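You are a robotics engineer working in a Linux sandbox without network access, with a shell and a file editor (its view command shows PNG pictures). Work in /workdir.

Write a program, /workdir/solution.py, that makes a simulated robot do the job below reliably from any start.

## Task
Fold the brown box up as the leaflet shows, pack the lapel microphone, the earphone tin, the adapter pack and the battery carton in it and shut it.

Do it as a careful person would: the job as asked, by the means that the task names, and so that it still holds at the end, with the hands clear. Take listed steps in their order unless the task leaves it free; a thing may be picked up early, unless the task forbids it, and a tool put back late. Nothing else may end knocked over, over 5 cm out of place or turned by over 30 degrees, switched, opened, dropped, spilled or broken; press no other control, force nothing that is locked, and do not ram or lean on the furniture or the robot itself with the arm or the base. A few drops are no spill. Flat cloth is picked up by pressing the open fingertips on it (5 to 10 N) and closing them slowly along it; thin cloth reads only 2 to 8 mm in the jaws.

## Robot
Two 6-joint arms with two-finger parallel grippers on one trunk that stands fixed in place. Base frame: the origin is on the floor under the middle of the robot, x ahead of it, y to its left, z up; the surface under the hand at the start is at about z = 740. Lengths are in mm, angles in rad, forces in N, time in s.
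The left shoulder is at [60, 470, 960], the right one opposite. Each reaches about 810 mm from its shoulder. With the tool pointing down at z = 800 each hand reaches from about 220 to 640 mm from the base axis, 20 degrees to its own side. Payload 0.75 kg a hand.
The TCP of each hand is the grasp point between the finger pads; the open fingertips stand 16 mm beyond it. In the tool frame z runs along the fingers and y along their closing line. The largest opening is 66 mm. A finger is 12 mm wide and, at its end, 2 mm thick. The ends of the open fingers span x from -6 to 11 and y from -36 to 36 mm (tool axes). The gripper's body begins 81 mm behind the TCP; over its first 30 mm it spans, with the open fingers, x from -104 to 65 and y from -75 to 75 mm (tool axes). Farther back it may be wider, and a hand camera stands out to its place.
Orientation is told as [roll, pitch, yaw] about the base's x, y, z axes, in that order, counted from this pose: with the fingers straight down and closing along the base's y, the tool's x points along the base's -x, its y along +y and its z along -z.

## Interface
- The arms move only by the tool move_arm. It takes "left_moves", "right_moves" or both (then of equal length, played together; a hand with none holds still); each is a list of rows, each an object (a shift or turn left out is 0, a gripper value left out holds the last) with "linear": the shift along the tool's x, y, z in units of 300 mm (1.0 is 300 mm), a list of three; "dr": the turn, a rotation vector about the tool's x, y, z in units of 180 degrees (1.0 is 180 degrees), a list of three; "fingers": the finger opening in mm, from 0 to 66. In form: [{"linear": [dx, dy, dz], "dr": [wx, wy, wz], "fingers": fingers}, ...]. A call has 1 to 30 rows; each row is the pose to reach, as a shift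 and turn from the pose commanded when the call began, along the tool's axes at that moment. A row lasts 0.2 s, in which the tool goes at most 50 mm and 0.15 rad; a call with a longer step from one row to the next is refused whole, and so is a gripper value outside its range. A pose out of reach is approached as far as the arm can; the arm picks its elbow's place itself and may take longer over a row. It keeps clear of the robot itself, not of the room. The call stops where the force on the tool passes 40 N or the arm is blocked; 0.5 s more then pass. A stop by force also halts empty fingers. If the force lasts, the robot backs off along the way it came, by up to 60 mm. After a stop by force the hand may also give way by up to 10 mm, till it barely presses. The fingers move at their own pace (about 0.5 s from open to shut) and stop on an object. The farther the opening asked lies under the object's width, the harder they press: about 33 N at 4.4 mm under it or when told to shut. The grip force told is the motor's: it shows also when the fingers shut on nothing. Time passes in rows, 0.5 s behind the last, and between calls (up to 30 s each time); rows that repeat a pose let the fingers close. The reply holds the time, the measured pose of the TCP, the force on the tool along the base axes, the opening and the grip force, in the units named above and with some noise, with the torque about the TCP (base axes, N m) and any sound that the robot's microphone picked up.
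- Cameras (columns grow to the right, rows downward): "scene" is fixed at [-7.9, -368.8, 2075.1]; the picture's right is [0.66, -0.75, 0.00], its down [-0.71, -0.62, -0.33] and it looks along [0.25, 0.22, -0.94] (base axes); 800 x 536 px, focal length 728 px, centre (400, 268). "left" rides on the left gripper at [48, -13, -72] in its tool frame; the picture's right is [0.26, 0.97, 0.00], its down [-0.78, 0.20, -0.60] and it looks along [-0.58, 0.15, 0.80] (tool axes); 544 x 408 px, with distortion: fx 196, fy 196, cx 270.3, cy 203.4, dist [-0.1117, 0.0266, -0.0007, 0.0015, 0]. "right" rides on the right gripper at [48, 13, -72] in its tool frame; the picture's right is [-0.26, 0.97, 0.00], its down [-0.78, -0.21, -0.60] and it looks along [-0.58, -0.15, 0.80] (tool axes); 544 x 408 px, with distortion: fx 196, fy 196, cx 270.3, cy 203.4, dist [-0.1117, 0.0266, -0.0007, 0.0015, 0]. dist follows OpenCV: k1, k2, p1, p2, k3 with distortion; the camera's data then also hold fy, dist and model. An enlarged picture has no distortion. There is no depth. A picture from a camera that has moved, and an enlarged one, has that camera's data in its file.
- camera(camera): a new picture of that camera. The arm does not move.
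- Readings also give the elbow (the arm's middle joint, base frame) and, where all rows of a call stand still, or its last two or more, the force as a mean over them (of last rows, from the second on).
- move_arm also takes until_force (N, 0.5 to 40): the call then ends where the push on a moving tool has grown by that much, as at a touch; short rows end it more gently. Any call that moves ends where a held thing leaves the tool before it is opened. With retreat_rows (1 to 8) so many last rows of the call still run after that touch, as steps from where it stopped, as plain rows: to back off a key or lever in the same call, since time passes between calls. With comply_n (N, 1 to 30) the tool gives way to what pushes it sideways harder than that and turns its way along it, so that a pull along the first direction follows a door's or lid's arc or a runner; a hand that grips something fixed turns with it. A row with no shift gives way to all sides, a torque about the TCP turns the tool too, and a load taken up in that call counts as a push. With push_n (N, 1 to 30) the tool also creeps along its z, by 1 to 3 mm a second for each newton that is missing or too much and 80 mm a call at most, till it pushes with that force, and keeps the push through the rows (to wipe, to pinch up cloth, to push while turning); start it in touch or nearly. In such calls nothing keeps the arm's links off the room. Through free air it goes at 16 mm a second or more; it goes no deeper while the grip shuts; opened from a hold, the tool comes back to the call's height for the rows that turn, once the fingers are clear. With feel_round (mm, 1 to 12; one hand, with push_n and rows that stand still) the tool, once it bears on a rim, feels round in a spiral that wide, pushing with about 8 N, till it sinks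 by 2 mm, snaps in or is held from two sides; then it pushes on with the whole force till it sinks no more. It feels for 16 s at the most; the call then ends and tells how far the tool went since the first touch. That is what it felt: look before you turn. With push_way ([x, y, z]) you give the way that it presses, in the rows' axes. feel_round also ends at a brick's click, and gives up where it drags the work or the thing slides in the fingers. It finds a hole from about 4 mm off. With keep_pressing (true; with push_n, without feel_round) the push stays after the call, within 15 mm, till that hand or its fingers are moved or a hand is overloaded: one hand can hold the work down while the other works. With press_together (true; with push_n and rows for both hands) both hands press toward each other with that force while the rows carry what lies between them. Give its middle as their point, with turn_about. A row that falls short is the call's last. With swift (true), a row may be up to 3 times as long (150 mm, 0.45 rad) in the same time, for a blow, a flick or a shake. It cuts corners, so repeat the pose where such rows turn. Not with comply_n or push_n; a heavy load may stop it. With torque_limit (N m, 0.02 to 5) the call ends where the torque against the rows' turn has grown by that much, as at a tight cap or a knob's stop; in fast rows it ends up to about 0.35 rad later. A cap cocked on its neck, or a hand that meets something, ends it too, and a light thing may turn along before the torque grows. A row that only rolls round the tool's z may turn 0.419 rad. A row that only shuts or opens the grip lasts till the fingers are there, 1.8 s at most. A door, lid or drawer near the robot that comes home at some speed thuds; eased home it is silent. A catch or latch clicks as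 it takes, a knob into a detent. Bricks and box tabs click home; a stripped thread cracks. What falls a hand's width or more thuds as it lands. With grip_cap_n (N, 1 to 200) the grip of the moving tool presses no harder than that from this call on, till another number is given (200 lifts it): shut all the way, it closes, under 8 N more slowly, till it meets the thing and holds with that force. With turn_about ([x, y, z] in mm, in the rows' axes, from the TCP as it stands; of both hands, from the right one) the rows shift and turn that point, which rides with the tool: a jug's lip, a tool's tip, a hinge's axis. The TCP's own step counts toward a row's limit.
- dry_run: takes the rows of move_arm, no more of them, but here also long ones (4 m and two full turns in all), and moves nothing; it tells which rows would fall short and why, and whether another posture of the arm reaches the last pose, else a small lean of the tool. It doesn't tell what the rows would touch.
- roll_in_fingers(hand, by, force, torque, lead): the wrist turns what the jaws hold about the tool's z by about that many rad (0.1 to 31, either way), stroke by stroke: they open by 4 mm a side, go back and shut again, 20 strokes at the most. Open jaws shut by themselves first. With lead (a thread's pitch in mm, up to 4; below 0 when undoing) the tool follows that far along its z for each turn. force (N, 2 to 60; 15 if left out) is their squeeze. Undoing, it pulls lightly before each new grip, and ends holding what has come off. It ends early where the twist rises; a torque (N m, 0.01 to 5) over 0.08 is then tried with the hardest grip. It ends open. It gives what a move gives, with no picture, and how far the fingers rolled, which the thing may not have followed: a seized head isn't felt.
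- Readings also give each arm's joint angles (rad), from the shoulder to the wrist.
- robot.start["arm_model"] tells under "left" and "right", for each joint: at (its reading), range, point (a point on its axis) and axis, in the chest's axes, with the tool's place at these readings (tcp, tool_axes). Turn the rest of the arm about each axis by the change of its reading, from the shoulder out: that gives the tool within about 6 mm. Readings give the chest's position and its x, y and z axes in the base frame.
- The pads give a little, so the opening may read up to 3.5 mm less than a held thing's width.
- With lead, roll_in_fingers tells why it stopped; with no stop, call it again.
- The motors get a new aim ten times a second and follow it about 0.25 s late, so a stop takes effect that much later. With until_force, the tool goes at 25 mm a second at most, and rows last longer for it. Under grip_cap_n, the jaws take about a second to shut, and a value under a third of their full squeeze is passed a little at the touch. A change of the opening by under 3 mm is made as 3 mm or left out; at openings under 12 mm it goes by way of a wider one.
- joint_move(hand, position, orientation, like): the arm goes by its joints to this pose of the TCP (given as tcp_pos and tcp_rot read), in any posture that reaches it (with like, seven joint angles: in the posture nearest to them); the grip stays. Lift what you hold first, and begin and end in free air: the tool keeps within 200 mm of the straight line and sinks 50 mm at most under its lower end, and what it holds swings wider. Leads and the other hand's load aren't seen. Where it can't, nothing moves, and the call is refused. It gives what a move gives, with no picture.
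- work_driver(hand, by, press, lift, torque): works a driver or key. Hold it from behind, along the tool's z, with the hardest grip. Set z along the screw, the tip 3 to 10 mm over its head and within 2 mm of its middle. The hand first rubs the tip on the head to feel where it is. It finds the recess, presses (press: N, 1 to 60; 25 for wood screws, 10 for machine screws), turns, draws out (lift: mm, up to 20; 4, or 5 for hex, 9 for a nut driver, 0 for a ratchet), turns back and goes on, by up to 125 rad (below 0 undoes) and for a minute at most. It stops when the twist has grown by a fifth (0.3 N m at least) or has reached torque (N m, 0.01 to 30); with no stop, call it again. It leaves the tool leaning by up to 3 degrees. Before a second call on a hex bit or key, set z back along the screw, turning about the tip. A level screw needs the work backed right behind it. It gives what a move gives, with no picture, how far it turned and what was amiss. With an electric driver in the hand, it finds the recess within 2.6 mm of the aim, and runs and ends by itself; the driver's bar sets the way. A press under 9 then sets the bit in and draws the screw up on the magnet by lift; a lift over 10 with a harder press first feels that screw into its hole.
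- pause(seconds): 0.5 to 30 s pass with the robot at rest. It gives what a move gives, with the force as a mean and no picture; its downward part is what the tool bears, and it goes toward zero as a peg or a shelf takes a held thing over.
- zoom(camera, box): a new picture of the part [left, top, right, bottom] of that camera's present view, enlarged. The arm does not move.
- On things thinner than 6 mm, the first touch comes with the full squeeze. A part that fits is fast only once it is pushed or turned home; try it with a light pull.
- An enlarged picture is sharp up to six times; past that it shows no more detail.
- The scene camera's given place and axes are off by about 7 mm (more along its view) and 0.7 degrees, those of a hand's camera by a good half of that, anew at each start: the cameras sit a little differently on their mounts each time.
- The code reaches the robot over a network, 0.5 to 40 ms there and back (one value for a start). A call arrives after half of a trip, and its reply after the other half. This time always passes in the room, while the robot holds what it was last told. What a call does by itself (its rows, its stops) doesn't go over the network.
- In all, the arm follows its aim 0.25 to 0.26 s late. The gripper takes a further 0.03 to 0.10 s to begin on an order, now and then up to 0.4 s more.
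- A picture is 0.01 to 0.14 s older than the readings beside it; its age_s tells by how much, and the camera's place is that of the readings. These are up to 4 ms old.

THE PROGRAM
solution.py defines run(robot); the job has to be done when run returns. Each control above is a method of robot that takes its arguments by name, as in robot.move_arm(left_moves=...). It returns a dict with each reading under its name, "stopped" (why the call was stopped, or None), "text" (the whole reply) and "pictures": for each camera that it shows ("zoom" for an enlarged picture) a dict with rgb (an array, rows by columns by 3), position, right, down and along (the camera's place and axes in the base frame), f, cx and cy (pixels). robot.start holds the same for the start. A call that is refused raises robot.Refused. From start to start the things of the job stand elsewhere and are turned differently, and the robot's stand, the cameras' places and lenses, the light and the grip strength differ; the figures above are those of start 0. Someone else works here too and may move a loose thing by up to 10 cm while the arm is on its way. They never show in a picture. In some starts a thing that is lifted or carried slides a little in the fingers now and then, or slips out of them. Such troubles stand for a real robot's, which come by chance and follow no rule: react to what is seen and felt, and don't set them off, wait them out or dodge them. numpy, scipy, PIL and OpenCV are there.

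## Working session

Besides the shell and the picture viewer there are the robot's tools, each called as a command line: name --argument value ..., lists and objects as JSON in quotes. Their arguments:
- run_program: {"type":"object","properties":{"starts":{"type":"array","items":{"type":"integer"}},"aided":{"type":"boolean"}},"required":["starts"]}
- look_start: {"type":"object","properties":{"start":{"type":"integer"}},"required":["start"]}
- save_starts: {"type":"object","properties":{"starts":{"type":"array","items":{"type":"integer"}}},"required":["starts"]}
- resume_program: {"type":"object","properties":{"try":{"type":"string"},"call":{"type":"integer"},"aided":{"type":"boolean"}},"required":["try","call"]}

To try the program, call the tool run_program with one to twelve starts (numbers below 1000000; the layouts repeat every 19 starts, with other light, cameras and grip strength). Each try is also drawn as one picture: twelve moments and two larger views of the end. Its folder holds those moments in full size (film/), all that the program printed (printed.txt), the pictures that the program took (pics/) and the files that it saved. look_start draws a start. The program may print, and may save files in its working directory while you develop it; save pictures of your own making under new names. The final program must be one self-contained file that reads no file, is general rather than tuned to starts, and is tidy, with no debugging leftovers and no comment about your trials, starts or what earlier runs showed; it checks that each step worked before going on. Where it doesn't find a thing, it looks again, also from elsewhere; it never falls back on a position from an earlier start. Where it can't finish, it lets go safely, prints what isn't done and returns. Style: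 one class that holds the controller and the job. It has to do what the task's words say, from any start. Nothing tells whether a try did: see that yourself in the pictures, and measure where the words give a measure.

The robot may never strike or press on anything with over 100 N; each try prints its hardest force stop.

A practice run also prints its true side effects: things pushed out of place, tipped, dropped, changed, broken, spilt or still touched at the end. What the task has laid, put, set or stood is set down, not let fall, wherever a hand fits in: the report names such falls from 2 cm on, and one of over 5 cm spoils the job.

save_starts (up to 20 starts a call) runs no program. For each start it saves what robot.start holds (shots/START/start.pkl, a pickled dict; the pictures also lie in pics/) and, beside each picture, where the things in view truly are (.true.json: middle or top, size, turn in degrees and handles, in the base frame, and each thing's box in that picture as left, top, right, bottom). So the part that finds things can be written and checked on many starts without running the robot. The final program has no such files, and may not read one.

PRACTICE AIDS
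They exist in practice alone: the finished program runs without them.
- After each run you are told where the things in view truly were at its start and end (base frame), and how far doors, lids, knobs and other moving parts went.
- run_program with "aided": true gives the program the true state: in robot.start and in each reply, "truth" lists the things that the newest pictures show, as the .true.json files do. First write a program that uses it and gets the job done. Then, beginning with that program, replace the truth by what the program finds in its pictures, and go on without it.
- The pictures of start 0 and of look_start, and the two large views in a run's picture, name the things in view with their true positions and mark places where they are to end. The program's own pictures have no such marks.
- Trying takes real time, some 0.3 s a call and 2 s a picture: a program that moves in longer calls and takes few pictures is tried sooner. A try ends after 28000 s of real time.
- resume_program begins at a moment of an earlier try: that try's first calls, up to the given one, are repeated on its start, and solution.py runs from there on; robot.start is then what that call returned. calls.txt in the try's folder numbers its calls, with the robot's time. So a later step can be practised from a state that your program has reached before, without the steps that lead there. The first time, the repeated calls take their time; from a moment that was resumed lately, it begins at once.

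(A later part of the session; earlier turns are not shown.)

```bash
cd /workdir; cat src/d_fold.py
```

```text
    # -------- holding the blank

    def crease(self, panel, along=0.0):
        """A crease's frame in the room, as the panel it hangs on stands now."""
        return self.box @ folded(self.angle)[PANELS[panel][0]] @ crease_of(panel) @ shift([0, along, 0])

    def room(self, tip):
        """How far a hand's body is from the table, the robot's stand and the leaflet, which leans back."""
        x, y, z = carry(tip, HAND).T
        foot, slope = self.leaflet
        return min((z - TABLE).min(), np.maximum(x - STAND[0], z - STAND[1]).min(), (foot + slope * y + 0.55 * (z - TABLE) - x).min())

    def easiest(self, hand, plan, choices):
        """The first choice for which the arm goes comfortably and clear through all the plan's poses."""
        margins = []
        for choice in choices:
            margins.append(min(min(ease(hand, T), self.room(T) - 10) for T in plan(choice)))
            if margins[-1] >= 0:
                break
        print("  easiest", hand, choices[int(np.argmax(margins))], np.round(max(margins), 1))
        return choices[int(np.argmax(margins))]

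    def on_card(self, x, y, lean, heading, roll=0, z=CARD):
        """Pose with the lowest corner of the shut fingertips at a place of the box frame."""
        R = aim(lean, heading, heading + roll)
        return self.box @ pose(R, [x, y, z]) @ shift([HALF_TIP, 2, 0] * np.clip(10 * R[2], -1, 1))

    def press(self, force, **tips):
        """Sets shut fingertips down on the card and presses it on the table."""
        self.swing(fingers={h: 0 for h in tips}, **{h: shift([0, 0, 110]) @ T for h, T in tips.items()})
        self.check_box()
        self.glide(**{h: shift([0, 0, 10]) @ T for h, T in tips.items()})
        self.glide(speed=25, **tips)
        self.lean_on(**{h: [0, 0, -force] for h in tips})
        self.check_box()

    def hold(self, hand, x, y, lean, heading, roll=0, force=12):
        """One hand holds the box down while the other works."""
        def plan(style):
            return [shift([0, 0, z]) @ self.on_card(x, y, *style, roll) for z in (0, 110)]

        styles = [(lean + more, heading - turn * np.sign(heading)) for more in (0, 2, 4, 6) for turn in (0, 8)]
        self.press(force, **{hand: plan(self.easiest(hand, plan, styles))[0]})
        self.holder = hand

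    def let_go(self, *hands):
        """Lifts hands off the box, once the others are out of the way, and parks them."""
        for other in set(HANDS) - set(hands):
            self.park(other)
        self.holder = None
        self.lean_on(**{h: [0, 0, 0] for h in hands})
        self.glide(**{h: shift([0, 0, 110]) @ self.target(h) for h in hands})
        self.park()

    def park(self, *hands):
        self.swing(**{h: PARKED[h] for h in hands or HANDS})

    def slide(self, goal):
        """Slides the box to a pose with one hand on its lid and one on its floor."""
        motion, tips = goal @ inv(self.box), {}
        for hand, x, y, heading, roll in [("left", 0, 250, -45, 0), ("right", -30, -10, 75, 180)]:
            def plan(lean):
                return [shift([0, 0, z]) @ M @ self.on_card(x, y, lean, heading, roll) for M in (np.eye(4), motion) for z in (0, 110)]

            tips[hand] = plan(self.easiest(hand, plan, range(12, 40, 3)))[0]
        self.press(6, **tips)
        tips = {h: shift((self.tip(h) - T)[:3, 3] * [1, 1, 0]) @ T for h, T in tips.items()}
        self.lean_on(**{h: 3 * unit((motion @ T - T)[:3, 3] + 1e-6) + [0, 0, -6] for h, T in tips.items()})
        self.glide(speed=40, **{h: [blend(self.box, goal, f) @ inv(self.box) @ T for f in (0.5, 1)] for h, T in tips.items()})
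        for _ in range(5):
            self.note("left", f"slid {self.push['left'].round()}"), self.note("right", f"slid {self.push['right'].round()}")
            if max(np.linalg.norm((self.tip(h) - self.target(h))[:2, 3]) for h in HANDS) < 2.5:
                break
            self.lean_on(**{h: [*self.firmer(h, 14, [1, 1, 0])[:2], -6] for h in HANDS})
        self.box = goal
        self.let_go(*HANDS)

    # -------- folding

    def jaws(self, frame, side, tilt, skew):
        """Tool axes with the jaws across a crease: `side` (1 or -1) says which finger is the outer
        one, `tilt` leans the fingers toward the free edge and `skew` along the crease (degrees)."""
        upright = np.column_stack([[0, side, 0], [side, 0, 0], [0, 0, -1]])
        return frame[:3, :3] @ ry(-np.radians(tilt)) @ rx(np.radians(skew)) @ upright

    def finger_at(self, frame, side, tilt, skew, out, up, offset):
        """Pose with the lower corner of a fingertip, `offset` mm outward of the jaws' middle, at a
        place across a crease."""
        R = self.jaws(frame, side, tilt, skew)
        return pose(R, carry(frame, [out, 0, up])) @ shift([np.sign(R[2, 0]) * HALF_TIP * min(abs(skew) / 3, 1), -side * offset, 0])

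    def astride(self, frame, side, skew, inner, outer):
        """Pose and opening with the inner and the outer fingertip at places (out, up) across a crease."""
        out, up = np.subtract(outer, inner)
        opening = np.hypot(out, up)
        return self.finger_at(frame, side, np.degrees(np.arctan2(up, out)), skew, *inner, -opening / 2), opening

    def prise(self, hand, frame, width, upto=37, back=12.5, inward=5):
        """Raises a flat panel: one fingertip presses behind the crease, the other grips the panel's
        edge, and the hand rolls over the first. Tells whether the edge stayed in the jaws."""
        def rolled(angle, style):
            side, first, last = style
            a = np.radians(angle)
            edge = (width * np.cos(a), width * np.sin(a) - CARD / 2 + 0.3) if angle else (66 - back, -CARD / 2 + 0.3)
            return self.astride(frame, side, first + (last - first) * angle / upto, (-back, CARD / 2), edge)[0]

        skews = range(-40, 41, 10)
        styles = sorted(((side, a, b) for side in (1, -1) for a in skews for b in skews),
                        key=lambda k: 2 * abs(k[1]) + abs(k[1] - k[2]) + 8 * self.turned_in(hand, rolled(0, (k[0], 0, 0))))
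        style = self.easiest(hand, lambda k: [shift([0, 0, 70]) @ rolled(0, k)] + [rolled(a, k) for a in np.linspace(0, upto, 6)], styles)
        start, poses = rolled(0, style), [rolled(a, style) for a in np.arange(upto, 0, -4)[::-1]]
        toward_shoulder = frame[:2, 0] @ unit(start[:2, 3] - SHOULDER[hand][:2]) > 0.3     # such a roll takes weight off the fingertip
        self.swing(fingers={hand: 66}, **{hand: shift([0, 0, 70]) @ start})
        for squeeze in (14, 16, 18):
            self.glide(**{hand: shift([0, 0, 9]) @ start})
            self.glide(speed=15, **{hand: shift([0, 0, 3]) @ start})
            self.settle(hand)
            self.glide(speed=15, **{hand: start})
            self.lean_on(**{hand: [0, 0, -12]})
            self.grip(hand, 0, squeeze)
            self.lean_on(**{hand: [0, 0, -16] - inward * frame[:3, 0]})
            self.note(hand, f"shut {self.reply[hand + '_wrist_force']}", frame)
            self.glide(speed=30, push={hand: [self.push[hand] - [0, 0, 8 * toward_shoulder]] * len(poses)}, **{hand: poses})
            self.note(hand, f"rolled {self.reply[hand + '_wrist_force']}", frame)
            self.wait(7)
            opening = self.reply[hand + "_gripper_width"]
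            self.send({hand: [self.wanted[hand]] * 2}, {hand: min(opening + 7, 66)}, {hand: [[0, 0, -5], [0, 0, 0]]})
            self.note(hand, "open", frame)
            self.glide(**{hand: shift([0, 0, 80]) @ self.target(hand)})
            self.grip(hand, 66)
            if opening > 0.7 * width:
                return True
            self.check_box()
        return False

    def turned_in(self, hand, tip):
        """How much a hand's small camera faces away from its own shoulder, from -1 to 1."""
        return tip[:3, 0] @ unit(tip[:3, 3] - SHOULDER[hand])

    def standing(self, panel, angles):
        """A panel's frame in the room (as its crease's, but turned with it) if some folds were at these angles."""
        return self.box @ folded({**self.angle, **angles})[panel] @ crease_of(panel)

    def behind(self, panel, angles, R, finger, out, along):
        """Where the tip of a finger (1 or -1) is when it lies `out` and `along` from a panel's
        crease and the finger touches the panel's outside; R holds the tool's axes."""
        frame = self.standing(panel, angles)
        points = (FINGER * [1, finger, 1]) @ R.T @ frame[:3, :3] + [out, along, 0]
        corners = carry(inv(crease_of(panel)), [(x, y, 0) for x, y in PANELS[panel][3]])
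        over = (points[:, 0] <= corners[:, 0].max()) & (points[:, 1] >= corners[:, 1].min()) & (points[:, 1] <= corners[:, 1].max())
        return carry(frame, [out, along, -CARD / 2 - points[over, 2].max(initial=0)])

    def wait(self, seconds):
        self.take(self.robot.pause(seconds=seconds))

    def under(self, crease, panel, angles, R, finger, overlap):
        """Where the tip of a finger (1 or -1) is when it touches a raised panel from outside,
        `overlap` mm from the free edge; R holds the tool's axes."""
        root, _, edge = face = carry(inv(crease) @ self.standing(panel, angles), [[f * width_of(panel), 0, -CARD / 2] for f in (0, 0.5, 1)])
        points = (FINGER * [1, finger, 1]) @ R.T @ crease[:3, :3]
        low = max(edge[2] - overlap * (1 if edge[0] > root[0] else unit(edge - root)[2]), 1.0)
        up = low - points[:, 2].min()
        points = points[up + points[:, 2] < max(edge[2], low) + 1.5]
        return carry(crease, [(np.interp(up + points[:, 2], face[:, 2], face[:, 0]) - points[:, 0]).max(), 0, up])

    def hook(self, hand, crease, panel, stages, styles, seconds, force=11):
        """Gets the outer fingertip under a raised panel's edge, takes the panel through stages of
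        fold angles, holds it at the last and lets it come back."""
        gap = carry(inv(crease) @ self.standing(panel, stages[0]), [width_of(panel), 0, -CARD / 2])[2]

        def hooked(stage, style):
            side, first, skew = style
            R = self.jaws(crease, side, np.interp(sum(stage.values()), [30, 90], [first, -15]), skew)
            overlap = np.interp(sum(stage.values()), [30, 65], [min(gap - 1, 16), 16])
            return pose(R, self.under(crease, panel, stage, R, side, overlap)) @ shift([0, -33 * side, 0])

        def path(style):
            poses = [hooked(stage, style) for stage in stages]
            beside = shift(9 * crease[:3, 0]) @ poses[0]
            bite = [shift(-d * crease[:3, 0]) @ T for d, T in zip((2, 2.5, 2), poses)]
            return [shift([0, 0, 80]) @ beside, beside] + bite + poses[3:]

        above, beside, *poses = path(self.easiest(hand, path, styles))
        self.swing(fingers={hand: 66}, **{hand: above})
        self.glide(**{hand: shift([0, 0, 5]) @ beside})
        self.glide(speed=15, **{hand: beside})
        self.settle(hand, tries=2)
        self.note(hand, "beside", crease)
        self.frame = crease
        self.follow(hand, poses)
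        self.insist(hand, force, 2.0, 5)
        self.wait(seconds)
        self.note(hand, "held", crease)
        back = [T for T, stage in zip(poses, stages) if sum(stage.values()) > 0.45 * sum(stages[-1].values())][::-1]
        self.glide(speed=60, push={hand: [0, 0, 0]}, **{hand: back + [shift(8 * crease[:3, 0]) @ back[-1]]})
        self.note(hand, "back", crease)
        self.glide(**{hand: shift([0, 0, 80]) @ self.target(hand)})

    def fold_over(self, panel, along, upto, styles):
        """Takes a raised panel so far over that it comes back to the angle wanted."""
        start = self.angle[panel] if self.angle[panel] > 30 else 13.0
        stages = [{panel: a} for a in (start, start + 10, *np.arange(upto, start + 18, -16)[::-1])]
        self.hook("left", self.crease(panel, along), panel, stages, styles, 8, 22)
        self.angle[panel] = 0.63 * (upto - 9)

    def fold_ear(self, end, which, upto=146):
        """Sweeps an ear in with the outer fingertip, then takes it on with the inner one and
        squeezes it toward its side."""
        panel, side, hand = f"{end} {which} ear", end + " side", "right" if which == "front" else "left"
        wall, start, outer = self.standing(side, {}), self.angle[panel], ENDS[end] * -MIRROR[hand]
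        along = -7 * np.sign(self.crease(panel)[2, 1])
        outward, away = self.crease(side)[:3, 0], self.crease(panel)[:3, 0]

        def sweeping(angle, style):
            R = self.jaws(self.crease(side), outer, *style)
            return pose(R, self.behind(panel, {panel: angle}, R, outer, 40, along)) @ shift([0, -33 * outer, 0])

        def squeezing(angle, style):
            """The hand's pose and opening."""
            R = self.jaws(self.crease(side), outer, *style)
            inner = self.behind(panel, {panel: angle}, R, -outer, 40, along)
            to_wall = (inner - self.behind(side, {}, R, outer, 22, 0)) @ wall[:3, 2] / -(outer * R[:, 1] @ wall[:3, 2])
            opening = np.clip(to_wall + np.interp(angle, [100, 125], [14, 0]), 0, 66)
            return pose(R, inner) @ shift([0, outer * opening / 2, 0]), opening

        styles = [(tilt, -outer * skew) for tilt in (0, 6, 12, 18, 24, 30) for skew in (28, 34, 40)]
        first = self.easiest(hand, lambda k: [shift([0, 0, 70] + 16 * outward) @ sweeping(start, k), sweeping(45, k), sweeping(100, k)], styles)
        second = self.easiest(hand, lambda k: [squeezing(a, k)[0] for a in (35, 90, upto)], styles)
        beside = shift(16 * outward) @ sweeping(start, first)
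        self.swing(fingers={hand: 66}, **{hand: shift([0, 0, 70]) @ beside})
        self.glide(**{hand: beside})
        self.settle(hand)
        self.note(hand, "behind")
        self.glide(speed=40, **{hand: [sweeping(a, first) for a in np.linspace(start, 50, 5)]})
        self.note(hand, "50")
        self.glide(speed=40, **{hand: [sweeping(a, first) for a in np.linspace(60, 100, 5)]})
        self.note(hand, "swept")
        again, opening = squeezing(35, second)
        self.glide(**{hand: [shift(35 * away) @ sweeping(60, first)]})
        self.glide(fingers={hand: opening}, **{hand: [shift(25 * away) @ again, again]})
        self.note(hand, "again")
        poses, openings = zip(*[squeezing(a, second) for a in np.linspace(40, upto, 12)])
        self.glide(speed=40, fingers={hand: openings}, **{hand: list(poses)})
        self.note(hand, f"squeezed {openings[-1]:.1f}")
        self.wait(10)
        self.note(hand, "held")
        poses, openings = zip(*[squeezing(a, second) for a in np.linspace(upto - 12, 65, 6)])
        self.glide(speed=60, fingers={hand: openings}, **{hand: list(poses)})
        self.note(hand, "back")
        self.glide(**{hand: shift([0, 0, 70]) @ self.target(hand)})
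        self.angle[panel] = 86.0

    def either_way(self, hand, frame, skews):
        """Ways to set the jaws across a crease, first those with the small camera toward the shoulder."""
        sides = sorted((1, -1), key=lambda side: self.turned_in(hand, pose(self.jaws(frame, side, 0, 0), frame[:3, 3])))
        return [(side, skew) for skew in skews for side in sides]

    def raise_front_wall(self):
        """Takes the front wall up against the ears by its raised edge, then pushes on close above
        the wall top, so that the crease under that gives and not the one over it."""
        hand, crease = "right", self.crease("front wall", -40)
        rest = np.array([self.angle[p] for p in FRONT] if self.angle["front wall"] > 10 else [0, 1, 5])
        rising = [(rest, 40 if rest[0] < 20 else 24)]
        rising += [([a, rest[1] + b, rest[2] + b], out) for a, b, out in
                   [(3, 2, 38), (10, 4, 35), (22, 6, 31), (42, 6, 24), (66, 6, 20), (90, 6, 18)] if a > rest[0] + 1]
        bending = [((90, top, 22), out) for top, out in [(20, 18), (40, 17), (60, 15), (80, 12)]]

        def pushing(stage, out, style):
            side, tilt, skew = style
            R = self.jaws(crease, side, tilt, skew)
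            tip = self.behind("inner wall", dict(zip(FRONT, stage)), R, side, out, -40)
            return pose(R, np.maximum(tip, [-np.inf, -np.inf, TABLE + 1 + HALF_TIP * abs(R[2, 0])])) @ shift([0, -33 * side, 0])

        styles = [(side, tilt, skew) for tilt in (-40, -34) for side, skew in self.either_way(hand, crease, (0, 10, -10, 20))]
        style = self.easiest(hand, lambda k: [pushing(*stage, k) for stage in rising + bending], styles)
        poses = [pushing(*stage, style) for stage in rising + bending]
        beside = shift(14 * crease[:3, 0]) @ poses[0]
        self.swing(fingers={hand: 66}, **{hand: shift([0, 0, 60]) @ beside})
        self.glide(**{hand: shift([0, 0, 5]) @ beside})
        self.glide(speed=15, **{hand: beside})
        self.settle(hand, tries=2)
        self.frame = crease
        self.note(hand, "beside", crease)
        self.follow(hand, poses[:len(rising)])
        for T in poses[len(rising):]:
            self.follow(hand, [T], limit=22)
            self.insist(hand, 22, 4.0)
        self.wait(6)
        self.note(hand, "held", crease)
        self.glide(speed=60, push={hand: [0, 0, 0]}, **{hand: [shift([0, 0, 15] + 15 * crease[:3, 0]) @ poses[-1], shift([0, 0, 25] + 70 * crease[:3, 0]) @ poses[-1]]})
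        self.note(hand, "back", crease)
        self.angle.update(zip(FRONT, (51, 43, 13)))

    def roll_front_wall(self):
        """One fingertip rolls the inner wall over the ears while the other backs the front wall;
        then the two take a low hold and squeeze the tabs over their slots."""
        hand, crease = "right", self.crease("front wall", -50)

        def outside(panel, angles, out):
            return carry(inv(crease) @ self.standing(panel, angles), [out, 0, -CARD / 2])[::2]

        def rolling(front, top, inner, style):
            """The hand's pose and opening."""
            side, skew = style
            angles, curl = dict(zip(FRONT, (front, top, inner))), top + inner
            if curl >= 90 and front > 70:
                return self.astride(crease, side, skew, outside("inner wall", angles, np.interp(curl, [90, 180], [35, 31])),
                                    outside("front wall", angles, np.interp(curl, [90, 180], [30, 18])))
            R = self.jaws(crease, side, -38, skew)
            return pose(R, self.behind("inner wall", angles, R, -side, 33, -50)) @ shift([0, side * 25, 0]), 50

        rest = np.array([self.angle[p] for p in FRONT])
        stages = [rest] + [np.maximum(rest, stage) for stage in ROLL if sum(stage) > rest.sum() + 8]
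        style = self.easiest(hand, lambda k: [rolling(*stage, k)[0] for stage in stages], self.either_way(hand, crease, (10, 5, 0, 15, -10, 20, -20)))
        poses, openings = zip(*[rolling(*stage, style) for stage in stages])
        beside = shift(12 * crease[:3, 0]) @ poses[0]
        self.swing(fingers={hand: openings[0]}, **{hand: shift(20 * crease[:3, 0] + [0, 0, 40]) @ beside})
        self.glide(**{hand: beside})
        self.note(hand, "before", crease)
        self.frame = crease
        self.follow(hand, poses, openings)
        low, openings = zip(*[self.astride(crease, style[0], 18, (-w, 4), (1.4, 4)) for w in (27, 20, 14, 8)])
        self.glide(speed=30, fingers={hand: 28}, push={hand: [0, 0, 0]}, **{hand: shift([0, 0, 18]) @ low[0]})
        self.follow(hand, [low[0]])
        self.follow(hand, low[1:], openings[1:])
        self.grip(hand, 0)
        self.note(hand, "shut", crease)
        for lift in (4, 8, 11):
            if self.reply[hand + "_gripper_width"] > 9.5:
                self.glide(speed=15, **{hand: shift([0, 0, lift]) @ low[-1]})
                self.note(hand, f"up {lift}", crease)
        for tilt in (0, 6, 12):
            if "click" not in self.sounds:
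                self.glide(speed=15, **{hand: shift([0, 0, -2]) @ self.finger_at(crease, style[0], tilt, 18, -3.3, 4, 0)})
                self.note(hand, f"down {tilt}", crease)
        self.wait(5)
        self.note(hand, "held", crease)
        self.angle.update({p: LOCKED[p] for p in FRONT})
        self.grip(hand, 50)
        self.note(hand, "open", crease)
        self.glide(push={hand: [0, 0, 0]}, **{hand: shift([0, 0, 90]) @ low[-1]})
```

```bash
cd /workdir; cat src/e_goods.py src/e_lid.py src/f_job.py
```

```text
    # -------- the goods

    def find(self, name):
        """Looks for a thing with the scene camera and, unless that shows it clearly, with the right hand's."""
        near = self.goods[name][:3, 3] if name in self.goods else carry(self.box, [0, -220, 10])
        picture = self.look_down(np.array([near, carry(self.box, [0, 0, 10])]), 170)
        found = find_thing(picture, self.scene_camera, GOODS[name], near)
        self.find_note(name, picture, self.scene_camera, found)
        if found and found[0] < 0.8:
            self.goods[name] = found[1]
        else:
            self.study(name, found[1][:3, 3] if found else near)
            self.park()
        self.first_seen.setdefault(name, self.goods[name])

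    def study(self, name, near):
        """Looks at a thing from several sides, as it may lean on something or lie on its side."""
        thing, views = GOODS[name], []
        for distance, style in ((170, (15, 0, 0)), (130, (20, 90, 90)), (130, (25, 60, -70)), (260, (10, 0, 30))):
            if distance > 200 and len(views) > 1:
                break
            picture, camera = self.look_from("right", np.r_[near[:2], TABLE + 20], distance, style)
            found = find_thing(picture, camera, thing, near)
            self.find_note(name, picture, camera, found)
            if found:
                views.append(found)
                near = found[1][:3, 3]
        if not views:
            raise GiveUp(f"the {name} is nowhere to be seen")
        planes, start = np.concatenate([view[2] for view in views]), min(views, key=lambda view: view[0])[1]
        tips = [rx(0.6), rx(-0.6), ry(0.6), ry(-0.6), rx(np.pi / 2), ry(np.pi / 2)]
        tipped = min((fit_thing(thing, planes, start @ pose(R, [0, 0, 12]), range(6)) for R in tips), key=lambda fit: fit[0])
        flat = fit_thing(thing, planes, start, (0, 1, 5))
        self.goods[name] = flat[1] if flat[0] < tipped[0] + 0.35 else tipped[1]
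        print("  study", name, round(flat[0], 2), round(tipped[0], 2), (inv(self.box) @ self.goods[name])[:3].round(2).tolist())
        self.swing(right=self.within_reach("right", shift([0, 0, 60]) @ self.target("right")))

    def inside(self, name):
        x, y, z = carry(inv(self.box) @ self.goods[name], body(GOODS[name], True)).T
        return abs(x).max() < 99 and abs(y).max() < 92 and z.max() < 42

    def wall_gap(self, tip, opening):
        """How far the fingers stay from the tray's walls."""
        fingers = np.concatenate([(FINGER[::5] + [0, opening / 2, 0]) * [1, s, 1] for s in (1, -1)])
        x, y, z = carry(inv(self.box) @ tip, fingers).T
        return np.maximum(abs(np.maximum(abs(x) - 96, np.maximum(y - 88, -88 - y))) - 4, z - 51).min()

    def grasp(self, name):
        """How to take a thing as it lies to its place in the box or, if it doesn't lie flat, back to
        where it was: the fingertips' poses at both ends, and the thing's width between them."""
        thing, G = GOODS[name], self.goods[name]
        frame, width = jaws_frame(thing, G)
        if lies_flat(G):
            there = self.box @ shift([*thing.spot, CARD + thing.size[2] / 2])
        else:
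            up = frame[:3, :3].T @ G[:3, 2] * np.sign(G[2, 2])
            there = pose(rotmat(unit([up[1], -up[0], 0]) * min(np.arccos(up[2]), 0.65)), self.first_seen[name][:3, 3])
            there[2, 3] += FOOT + 2 - carry(there @ inv(frame) @ G, body(thing, True))[:, 2].min()

        def ends(style):
            lean, out, flip = style
            R = ry(-np.radians(out)) @ rx(np.radians(lean)) @ rz(flip * np.pi / 2) @ DOWN
            return [T @ pose(R, [0, 6 * np.tan(np.radians(lean)), -3]) for T in (frame, there)]

        outs = (0, 4, 8, 12, -6, 18, -12, -18) if width != thing.size[2] else (0, 15, -15, 30, -30)
        styles = [(lean, out, flip) for out in outs for lean in (*range(0, 40, 4), *range(-6, -40, -6)) for flip in (1, -1)]
        styles.sort(key=lambda k: max(2 - min(self.wall_gap(T, width + 12) for T in ends(k)), 0) // 2)
        return *ends(self.easiest("right", lambda k: [shift([0, 0, z]) @ T for T in ends(k) for z in (0, 65)], styles)), width

    def approach(self, name):
        """Brings the right hand over a thing and makes sure by its camera how that lies. Gives the grasp."""
        for _ in range(3):
            pick, _, width = self.grasp(name)
            self.swing(fingers={"right": 66}, right=self.within_reach("right", shift([0, 0, 20]) @ pick @ shift([0, 0, -75])))
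            if not lies_flat(self.goods[name]):
                return self.grasp(name)
            picture, camera = self.look_now("right")
            found = find_thing(picture, camera, GOODS[name], pick[:3, 3])
            self.find_note(name, picture, camera, found)
            if found and found[0] < 0.9:
                moved, self.goods[name] = apart(found[1], self.goods[name])[0], found[1]
                if moved < 25:
                    return self.grasp(name)
            else:
                self.swing(right=self.within_reach("right", shift([0, 0, 60]) @ self.target("right")))
                self.study(name, (found[1] if found else pick)[:3, 3])
        return self.grasp(name)

    def fetch(self, name):
        """Picks a thing up and sets it down as its grasp says, going low till it has to cross a wall."""
        def above(T, z):
            return shift([0, 0, z]) @ T

        self.set_down.discard(name)
        pick, place, width = self.approach(name)
        flat, gate = lies_flat(self.goods[name]), 110 + GOODS[name].size[1] / 2
        self.glide(fingers={"right": min(width + 18, 66)}, right=[above(pick, 65), above(pick, 24)])
        self.settle("right")
        self.glide(speed=40, right=pick)
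        self.settle("right", tries=1)
        self.note("right", "at " + name)
        if abs(self.grip("right", 0, 25) - width + 1) > 6:
            raise Upset(f"the jaws have missed the {name}")
        way = [above(pick, 64), above(place, 64)]
        if flat and carry(inv(self.box), pick[:3, 3])[1] < -gate:
            before = shift((-gate - GOODS[name].spot[1]) * self.box[:3, 1]) @ place
            way = [above(pick, 28), above(before, 30), above(before, 64), way[-1]]
        self.carrying = True
        try:
            self.glide(speed=80, right=way[:-1])
            self.check_box()
            self.glide(speed=80, right=[way[-1], above(place, 8)])
            self.settle("right", tries=2)
            self.glide(speed=20, right=above(place, -1))
            if flat and self.reply["right_gripper_width"] > width - 7:
                self.set_down.add(name)
        except Upset:
            if self.grip("right", 0, 25) > width - 7:
                self.glide(right=above(self.target("right"), max(pick[2, 3] + 64 - self.target("right")[2, 3], 0)))
                self.glide(speed=60, right=[above(pick, 64), above(pick, 1)])
            raise
        finally:
            self.carrying = False
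        self.note("right", "down")
        self.grip("right", min(width + 10, 66))
        self.goods[name] = place @ inv(pick) @ self.goods[name]
        self.glide(right=above(place, 75))
        self.park()

    # -------- the lid

    def lift_lid(self, upto=46):
        """Takes the near wing by its faces and lifts the lid and the back wall off the table."""
        hand = "left"

        def pinching(angle, style):
            place = carry(self.standing("near wing", {"back wall": angle}), [24, -18, 0])
            return pose(self.box[:3, :3] @ aim(*style), place)

        angles = np.linspace(self.angle["back wall"], upto, 8)
        style = self.easiest(hand, lambda k: [pinching(a, k) for a in angles], [(lean, 0, roll) for lean in (0, 6) for roll in (90, -90)])
        poses = [pinching(a, style) for a in angles]
        self.swing(fingers={hand: 30}, **{hand: shift([0, 0, 70]) @ poses[0]})
        self.glide(**{hand: poses[0]})
        self.settle(hand)
        self.grip(hand, 0, 12)
        self.note(hand, "pinched")
        for T in poses[1:]:
            self.glide(speed=60, **{hand: T})
            self.note(hand, "up")
        self.wait(5)
        self.glide(speed=60, **{hand: poses[:2:-1]})
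        self.grip(hand, 30, 12)
        self.note(hand, "open")
        self.glide(**{hand: shift([0, 0, 90]) @ poses[3]})
        self.grip(hand, 66)

    def pushing(self, panel, angles, lean, out):
        """Pose with both open fingertips on a panel's outside. A lean above 0 is the left hand's, from behind the box."""
        R = self.box[:3, :3] @ aim(lean, -90, -90 * np.sign(lean))
        return pose(R, self.behind(panel, angles, R, 1, out, 0))

    def push_lid(self, upto):
        """The left hand takes the back wall up and the lid over to an angle. Gives the poses it went through."""
        back, lid = self.angle["back wall"], self.angle["lid"]
        stages = [(a, lid) for a in np.linspace(back, 90, 6)] + [(90, a) for a in np.arange(upto, lid, -10)[::-1]]
        poses = [self.pushing("lid", {"back wall": b, "lid": a}, np.interp(a + b, [70, 154], [62, 54]), np.interp(a, [20, 64], [150, 95]))
                 for b, a in stages]
        behind = shift(-70 * poses[0][:3, 2]) @ poses[0]
        self.swing(fingers={"left": 66}, left=shift([0, 0, 70]) @ behind)
        self.glide(left=[shift([0, 0, -6]) @ T for T in (behind, poses[0])])
        self.glide(speed=80, left=poses)
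        return poses

    def back_up(self, hand, wall):
        """Sets both open fingertips against a wall's outside, so that the box can't slide that way."""
        stop = self.pushing(wall, {wall: 90}, -42 * MIRROR[hand], 34)
        away = self.crease(wall)[:3, 0]
        self.glide(fingers={hand: 66}, **{hand: [shift(35 * away + [0, 0, 60]) @ stop, shift(12 * away) @ stop]})
        self.settle(hand)
        self.glide(speed=20, **{hand: stop})
        self.note(hand, "stop")

    def shut(self):
        crease = self.crease("front wall")

        def outside(panel, angles, out):
            return carry(inv(crease) @ self.standing(panel, angles), [out, 0, -CARD / 2])[::2]

        def tucking(lid, flap, side):
            """The right hand's pose and opening with one fingertip on the lid and one on the flap."""
            angles = {"back wall": 89, "lid": lid, "flap": flap}
            return self.astride(crease, side, 0, outside("lid", angles, 144), outside("flap", angles, np.interp(lid, [70, 80], [27, 20])))

        rest = self.angle["flap"]
        stages = [(62, rest - 12), (62, rest), (62, 75), (62, 90), (62, 102), (63, 112), (67, 112), (71, 111), (75, 108), (79, 103)]
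        side = self.easiest("right", lambda k: [tucking(*stage, k)[0] for stage in stages], [k for k, _ in self.either_way("right", crease, [0])])
        poses, openings = zip(*[tucking(*stage, side) for stage in stages])
        self.swing(right=shift([0, -40, 90]) @ self.pushing("front wall", {}, -42, 34))
        self.check_box()
        self.back_up("right", "front wall")
        self.push_lid(62)
        self.note("left", "over")
        self.angle.update({"back wall": 90.0, "lid": 62.0})
        before = shift(45 * crease[:3, 0] + [0, 0, 30]) @ poses[0]
        self.glide(right=shift(50 * crease[:3, 0] + [0, 0, 50]) @ self.target("right"))
        self.swing(right=before)
        self.glide(fingers={"right": openings[0]}, right=shift([0, 0, 18]) @ poses[0])
        self.settle("right")
        self.glide(speed=30, right=poses[0])
        self.note("right", "on lid")
        self.glide(left=shift(-60 * crease[:3, 0] + [0, 0, 25]) @ self.target("left"))
        self.back_up("left", "back wall")
        self.frame = None
        self.follow("right", poses[1:6], openings[1:6], limit=8)
        self.insist("right", 8, 1.5)
        self.follow("right", poses[6:], openings[6:], limit=8)
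        pressing = [(80, -28, 38), (80.5, -22, 45), (81, -10, 52), (82, 2, 56), (84, 12, 58), (88, 12, 58), (91.5, 12, 58)]
        poses = [self.finger_at(crease, side, tilt, 0, *outside("lid", {"back wall": 89, "lid": lid}, 144), -opening / 2) for lid, tilt, opening in pressing]
        self.follow("right", poses, [opening for *_, opening in pressing], limit=8)
        self.insist("right", 12, 1.5)
        self.note("right", "pressed")
        self.wait(5)
        self.glide(left=shift(-20 * crease[:3, 0]) @ self.target("left"))
        self.angle.update({"back wall": 88.0, "lid": 92.0, "flap": 87.0})
        self.let_go(*HANDS)

    # -------- the steps

    def prise_front(self):
        self.hold("left", -10, 48, 35, -82)
        if self.prise("right", self.crease("wall top"), 52.8, upto=32, back=8, inward=0):
            self.angle["inner wall"] = 8.0
        self.let_go("left")

    def prise_side(self, end):
        panel = end + " side"
        self.hold("right", 0, -115, 35, 82)
        if self.prise("left", self.crease(panel, 66 * ENDS[end]), width_of(panel)):
            self.angle[panel] = 15.0
        self.let_go("right")

    def fold_side(self, end):
        s = ENDS[end]
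        self.hold("right", 0, -48, 35, 82, force=16)
        self.fold_over(end + " side", 66 * s, 160, [(s, tilt, -s * skew) for tilt in (-24, -18, -12, -6, 0) for skew in (10, 20, 30, 40)])
        self.angle.update({f"{end} front ear": -38.0, f"{end} back ear": -38.0})
        self.let_go("right")

    def turn_ear_in(self, end, which):
        holder, s = ("left", 1) if which == "front" else ("right", -1)
        self.hold(holder, 0, 48 * s, 35, -82 * s)
        self.fold_ear(end, which)
        self.let_go(holder)

    def fold_front(self, move):
        self.hold("left", -10, 48, 35, -82, force=16)
        move()
        self.let_go("left")

    def prise_rim(self, panel):
        self.hold("right", -20, -10, 32, 85, 180)
        if self.prise("left", self.crease(panel, {"near wing": -15, "far wing": 15, "flap": 0}[panel]), width_of(panel), upto=38, back=15):
            self.angle[panel] = 15.0
        self.let_go("right")

    def fold_rim(self, panel):
        spot, along, upto, skews = {"far wing": ((-15, 165), -22, 160, (-10, -20, -30, -40)),
                                    "near wing": ((0, 160), -55, 160, (10, 20, 30, 40)),
                                    "flap": ((0, 160), 0, 100, (0, 10, -10, 20, -20))}[panel]
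        self.hold("right", *spot, 35, 82, 180, force=18)
        ways = self.either_way("left", self.crease(panel, along), skews)
        self.fold_over(panel, along, upto, [(side, tilt, skew) for tilt in (-24, -18, -12) for side, skew in ways])
        self.let_go("right")

    def raise_lid(self):
        self.hold("right", -20, -10, 32, 85, 180, force=14)
        self.lift_lid(56)
        self.angle["back wall"] = 19.0
        self.let_go("right")

    def raise_back_wall(self):
        self.hold("right", -20, -10, 32, 85, 180, force=14)
        poses = self.push_lid(12)
        self.wait(4)
        self.glide(left=poses[:1:-1] + [shift([0, 60, 30]) @ poses[2]])
        self.angle["back wall"] = 37.0
        self.let_go("right")

    # -------- doing a step till it has worked

    def attempt(self, step, *outcomes):
        """One go at a step, with the box at its place, and a look at what came of it."""
        if self.place is not None and self.astray(22, 6):
            self.bring_to(self.place)
        self.step_note(step)
        try:
            step()
        except Upset as why:
            print("  upset:", why)
            self.back_off()
        self.see(*outcomes)

    def until(self, done, step, what, *outcomes, tries=4):
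        for _ in range(tries):
            if done():
                return
            self.attempt(step, *outcomes)
        if not done():
            raise GiveUp(f"{what} didn't work")

    def astray(self, mm, degrees):
        return np.greater(apart(self.box, self.place), (mm, np.radians(degrees))).any()

    def bring_to(self, place):
        self.place = place
        for _ in range(5):
            if self.astray(12, 3.5):
                self.step_note(self.slide)
                try:
                    self.slide(place)
                except Upset as why:
                    print("  upset:", why)
                    self.back_off()
                self.see()
        if self.astray(22, 6):
            raise GiveUp("the box won't slide to where both hands reach it")

    def prise_up(self, panel, prise):
        """Two goes at most at raising a flat panel a little; so little is hard to see, and the fold will tell."""
        for _ in range(2):
            if self.angle[panel] < 8:
                self.attempt(prise)

    def fold_up(self, panel, least, prise, fold):
        """Folds a panel till it rests at an angle, prising it anew where the finger didn't get under it."""
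        for _ in range(4):
            self.attempt(fold)
            if self.angle[panel] > least:
                return
            if self.angle[panel] < 25:
                self.attempt(prise)
        if self.angle[panel] < least - 6:
            raise GiveUp(f"the {panel} won't stay folded")

    def back_off(self):
        """Lets go of whatever the jaws have, lifts the hands straight up, the holding one last, and parks them."""
        for hand in sorted(HANDS, key=lambda h: h == self.holder):
            if hand == self.holder:
                self.holder = None
            for _ in range(3):
                try:
                    opening = self.reply[hand + "_gripper_width"]
                    self.send({hand: [self.wanted[hand]] * 3}, {hand: min(opening + 12, 66) if opening > 1 else 0}, {hand: [0, 0, 0]})
                    self.glide(speed=60, **{hand: self.within_reach(hand, shift([0, 0, max(TABLE + 130 - self.target(hand)[2, 3], 0)]) @ self.target(hand))})
                    self.park(hand)
                    self.grip(hand, 66)
                    break
                except Upset:
                    continue

    # -------- the job

    def fold_tray(self):
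        angle = self.angle
        for end in ENDS:
            self.prise_up(end + " side", partial(self.prise_side, end))
        for end in ENDS:
            self.fold_up(end + " side", 89, partial(self.prise_side, end), partial(self.fold_side, end))
        for which in ("front", "back"):
            for end in ENDS:
                ear = f"{end} {which} ear"
                self.until(lambda: angle[ear] > 75, partial(self.turn_ear_in, end, which), "folding the " + ear)
        self.attempt(self.prise_front)
        self.fold_up("front wall", 40, self.prise_front, partial(self.fold_front, self.raise_front_wall))
        self.until(lambda: angle["front wall"] > 82 and "click" in self.sounds, partial(self.fold_front, self.roll_front_wall),
                   "locking the front wall", dict(zip(FRONT, (56, 55, 25))))
        angle.update(LOCKED)
        self.seen, self.locked = dict(angle), tuple(LOCKED)

    def fold_rims(self):
        for panel in ("near wing", "far wing", "flap"):
            self.prise_up(panel, partial(self.prise_rim, panel))
        for panel, least in (("far wing", 87), ("near wing", 87), ("flap", 48)):
            self.fold_up(panel, least, partial(self.prise_rim, panel), partial(self.fold_rim, panel))

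    def fold_back_wall(self):
        self.until(lambda: self.angle["back wall"] > 12, self.raise_lid, "lifting the lid")
        self.place = None
        self.until(lambda: self.angle["back wall"] > 30, self.raise_back_wall, "raising the back wall")

    def pack(self):
        def packed(name):
            self.find(name)
            return name in self.set_down and self.inside(name)

        for _ in range(2):
            for name in GOODS:
                self.until(partial(packed, name), partial(self.fetch, name), "packing the " + name, tries=5)

    def shut_lid(self):
        self.until(lambda: self.angle["lid"] > 85 and self.angle["back wall"] > 82, self.shut, "shutting the lid",
                   {"back wall": 50.0, "lid": 44.0, "flap": 68.0})

    def places(self):
        """Where the box is to lie for folding its tray, for folding its lid and for packing."""
        edge, (foot, slope) = self.table_edge[0], self.leaflet
        x = max(min(430, foot + 160 * slope - 185), edge + 80)
        print("edge", edge, "foot", self.leaflet, "x", x)
        return shift([x, 90, TABLE]), shift([x, -55 - max(x - 430, 0), TABLE]), shift([max(x, edge + 105), -55, TABLE])

    def job(self):
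        self.find_blank()
        self.calibrate()
        self.see()
        for place, stage in zip(self.places(), (self.fold_tray, self.fold_rims, self.fold_back_wall)):
            self.bring_to(place)
            stage()
        self.pack()
        self.shut_lid()
```

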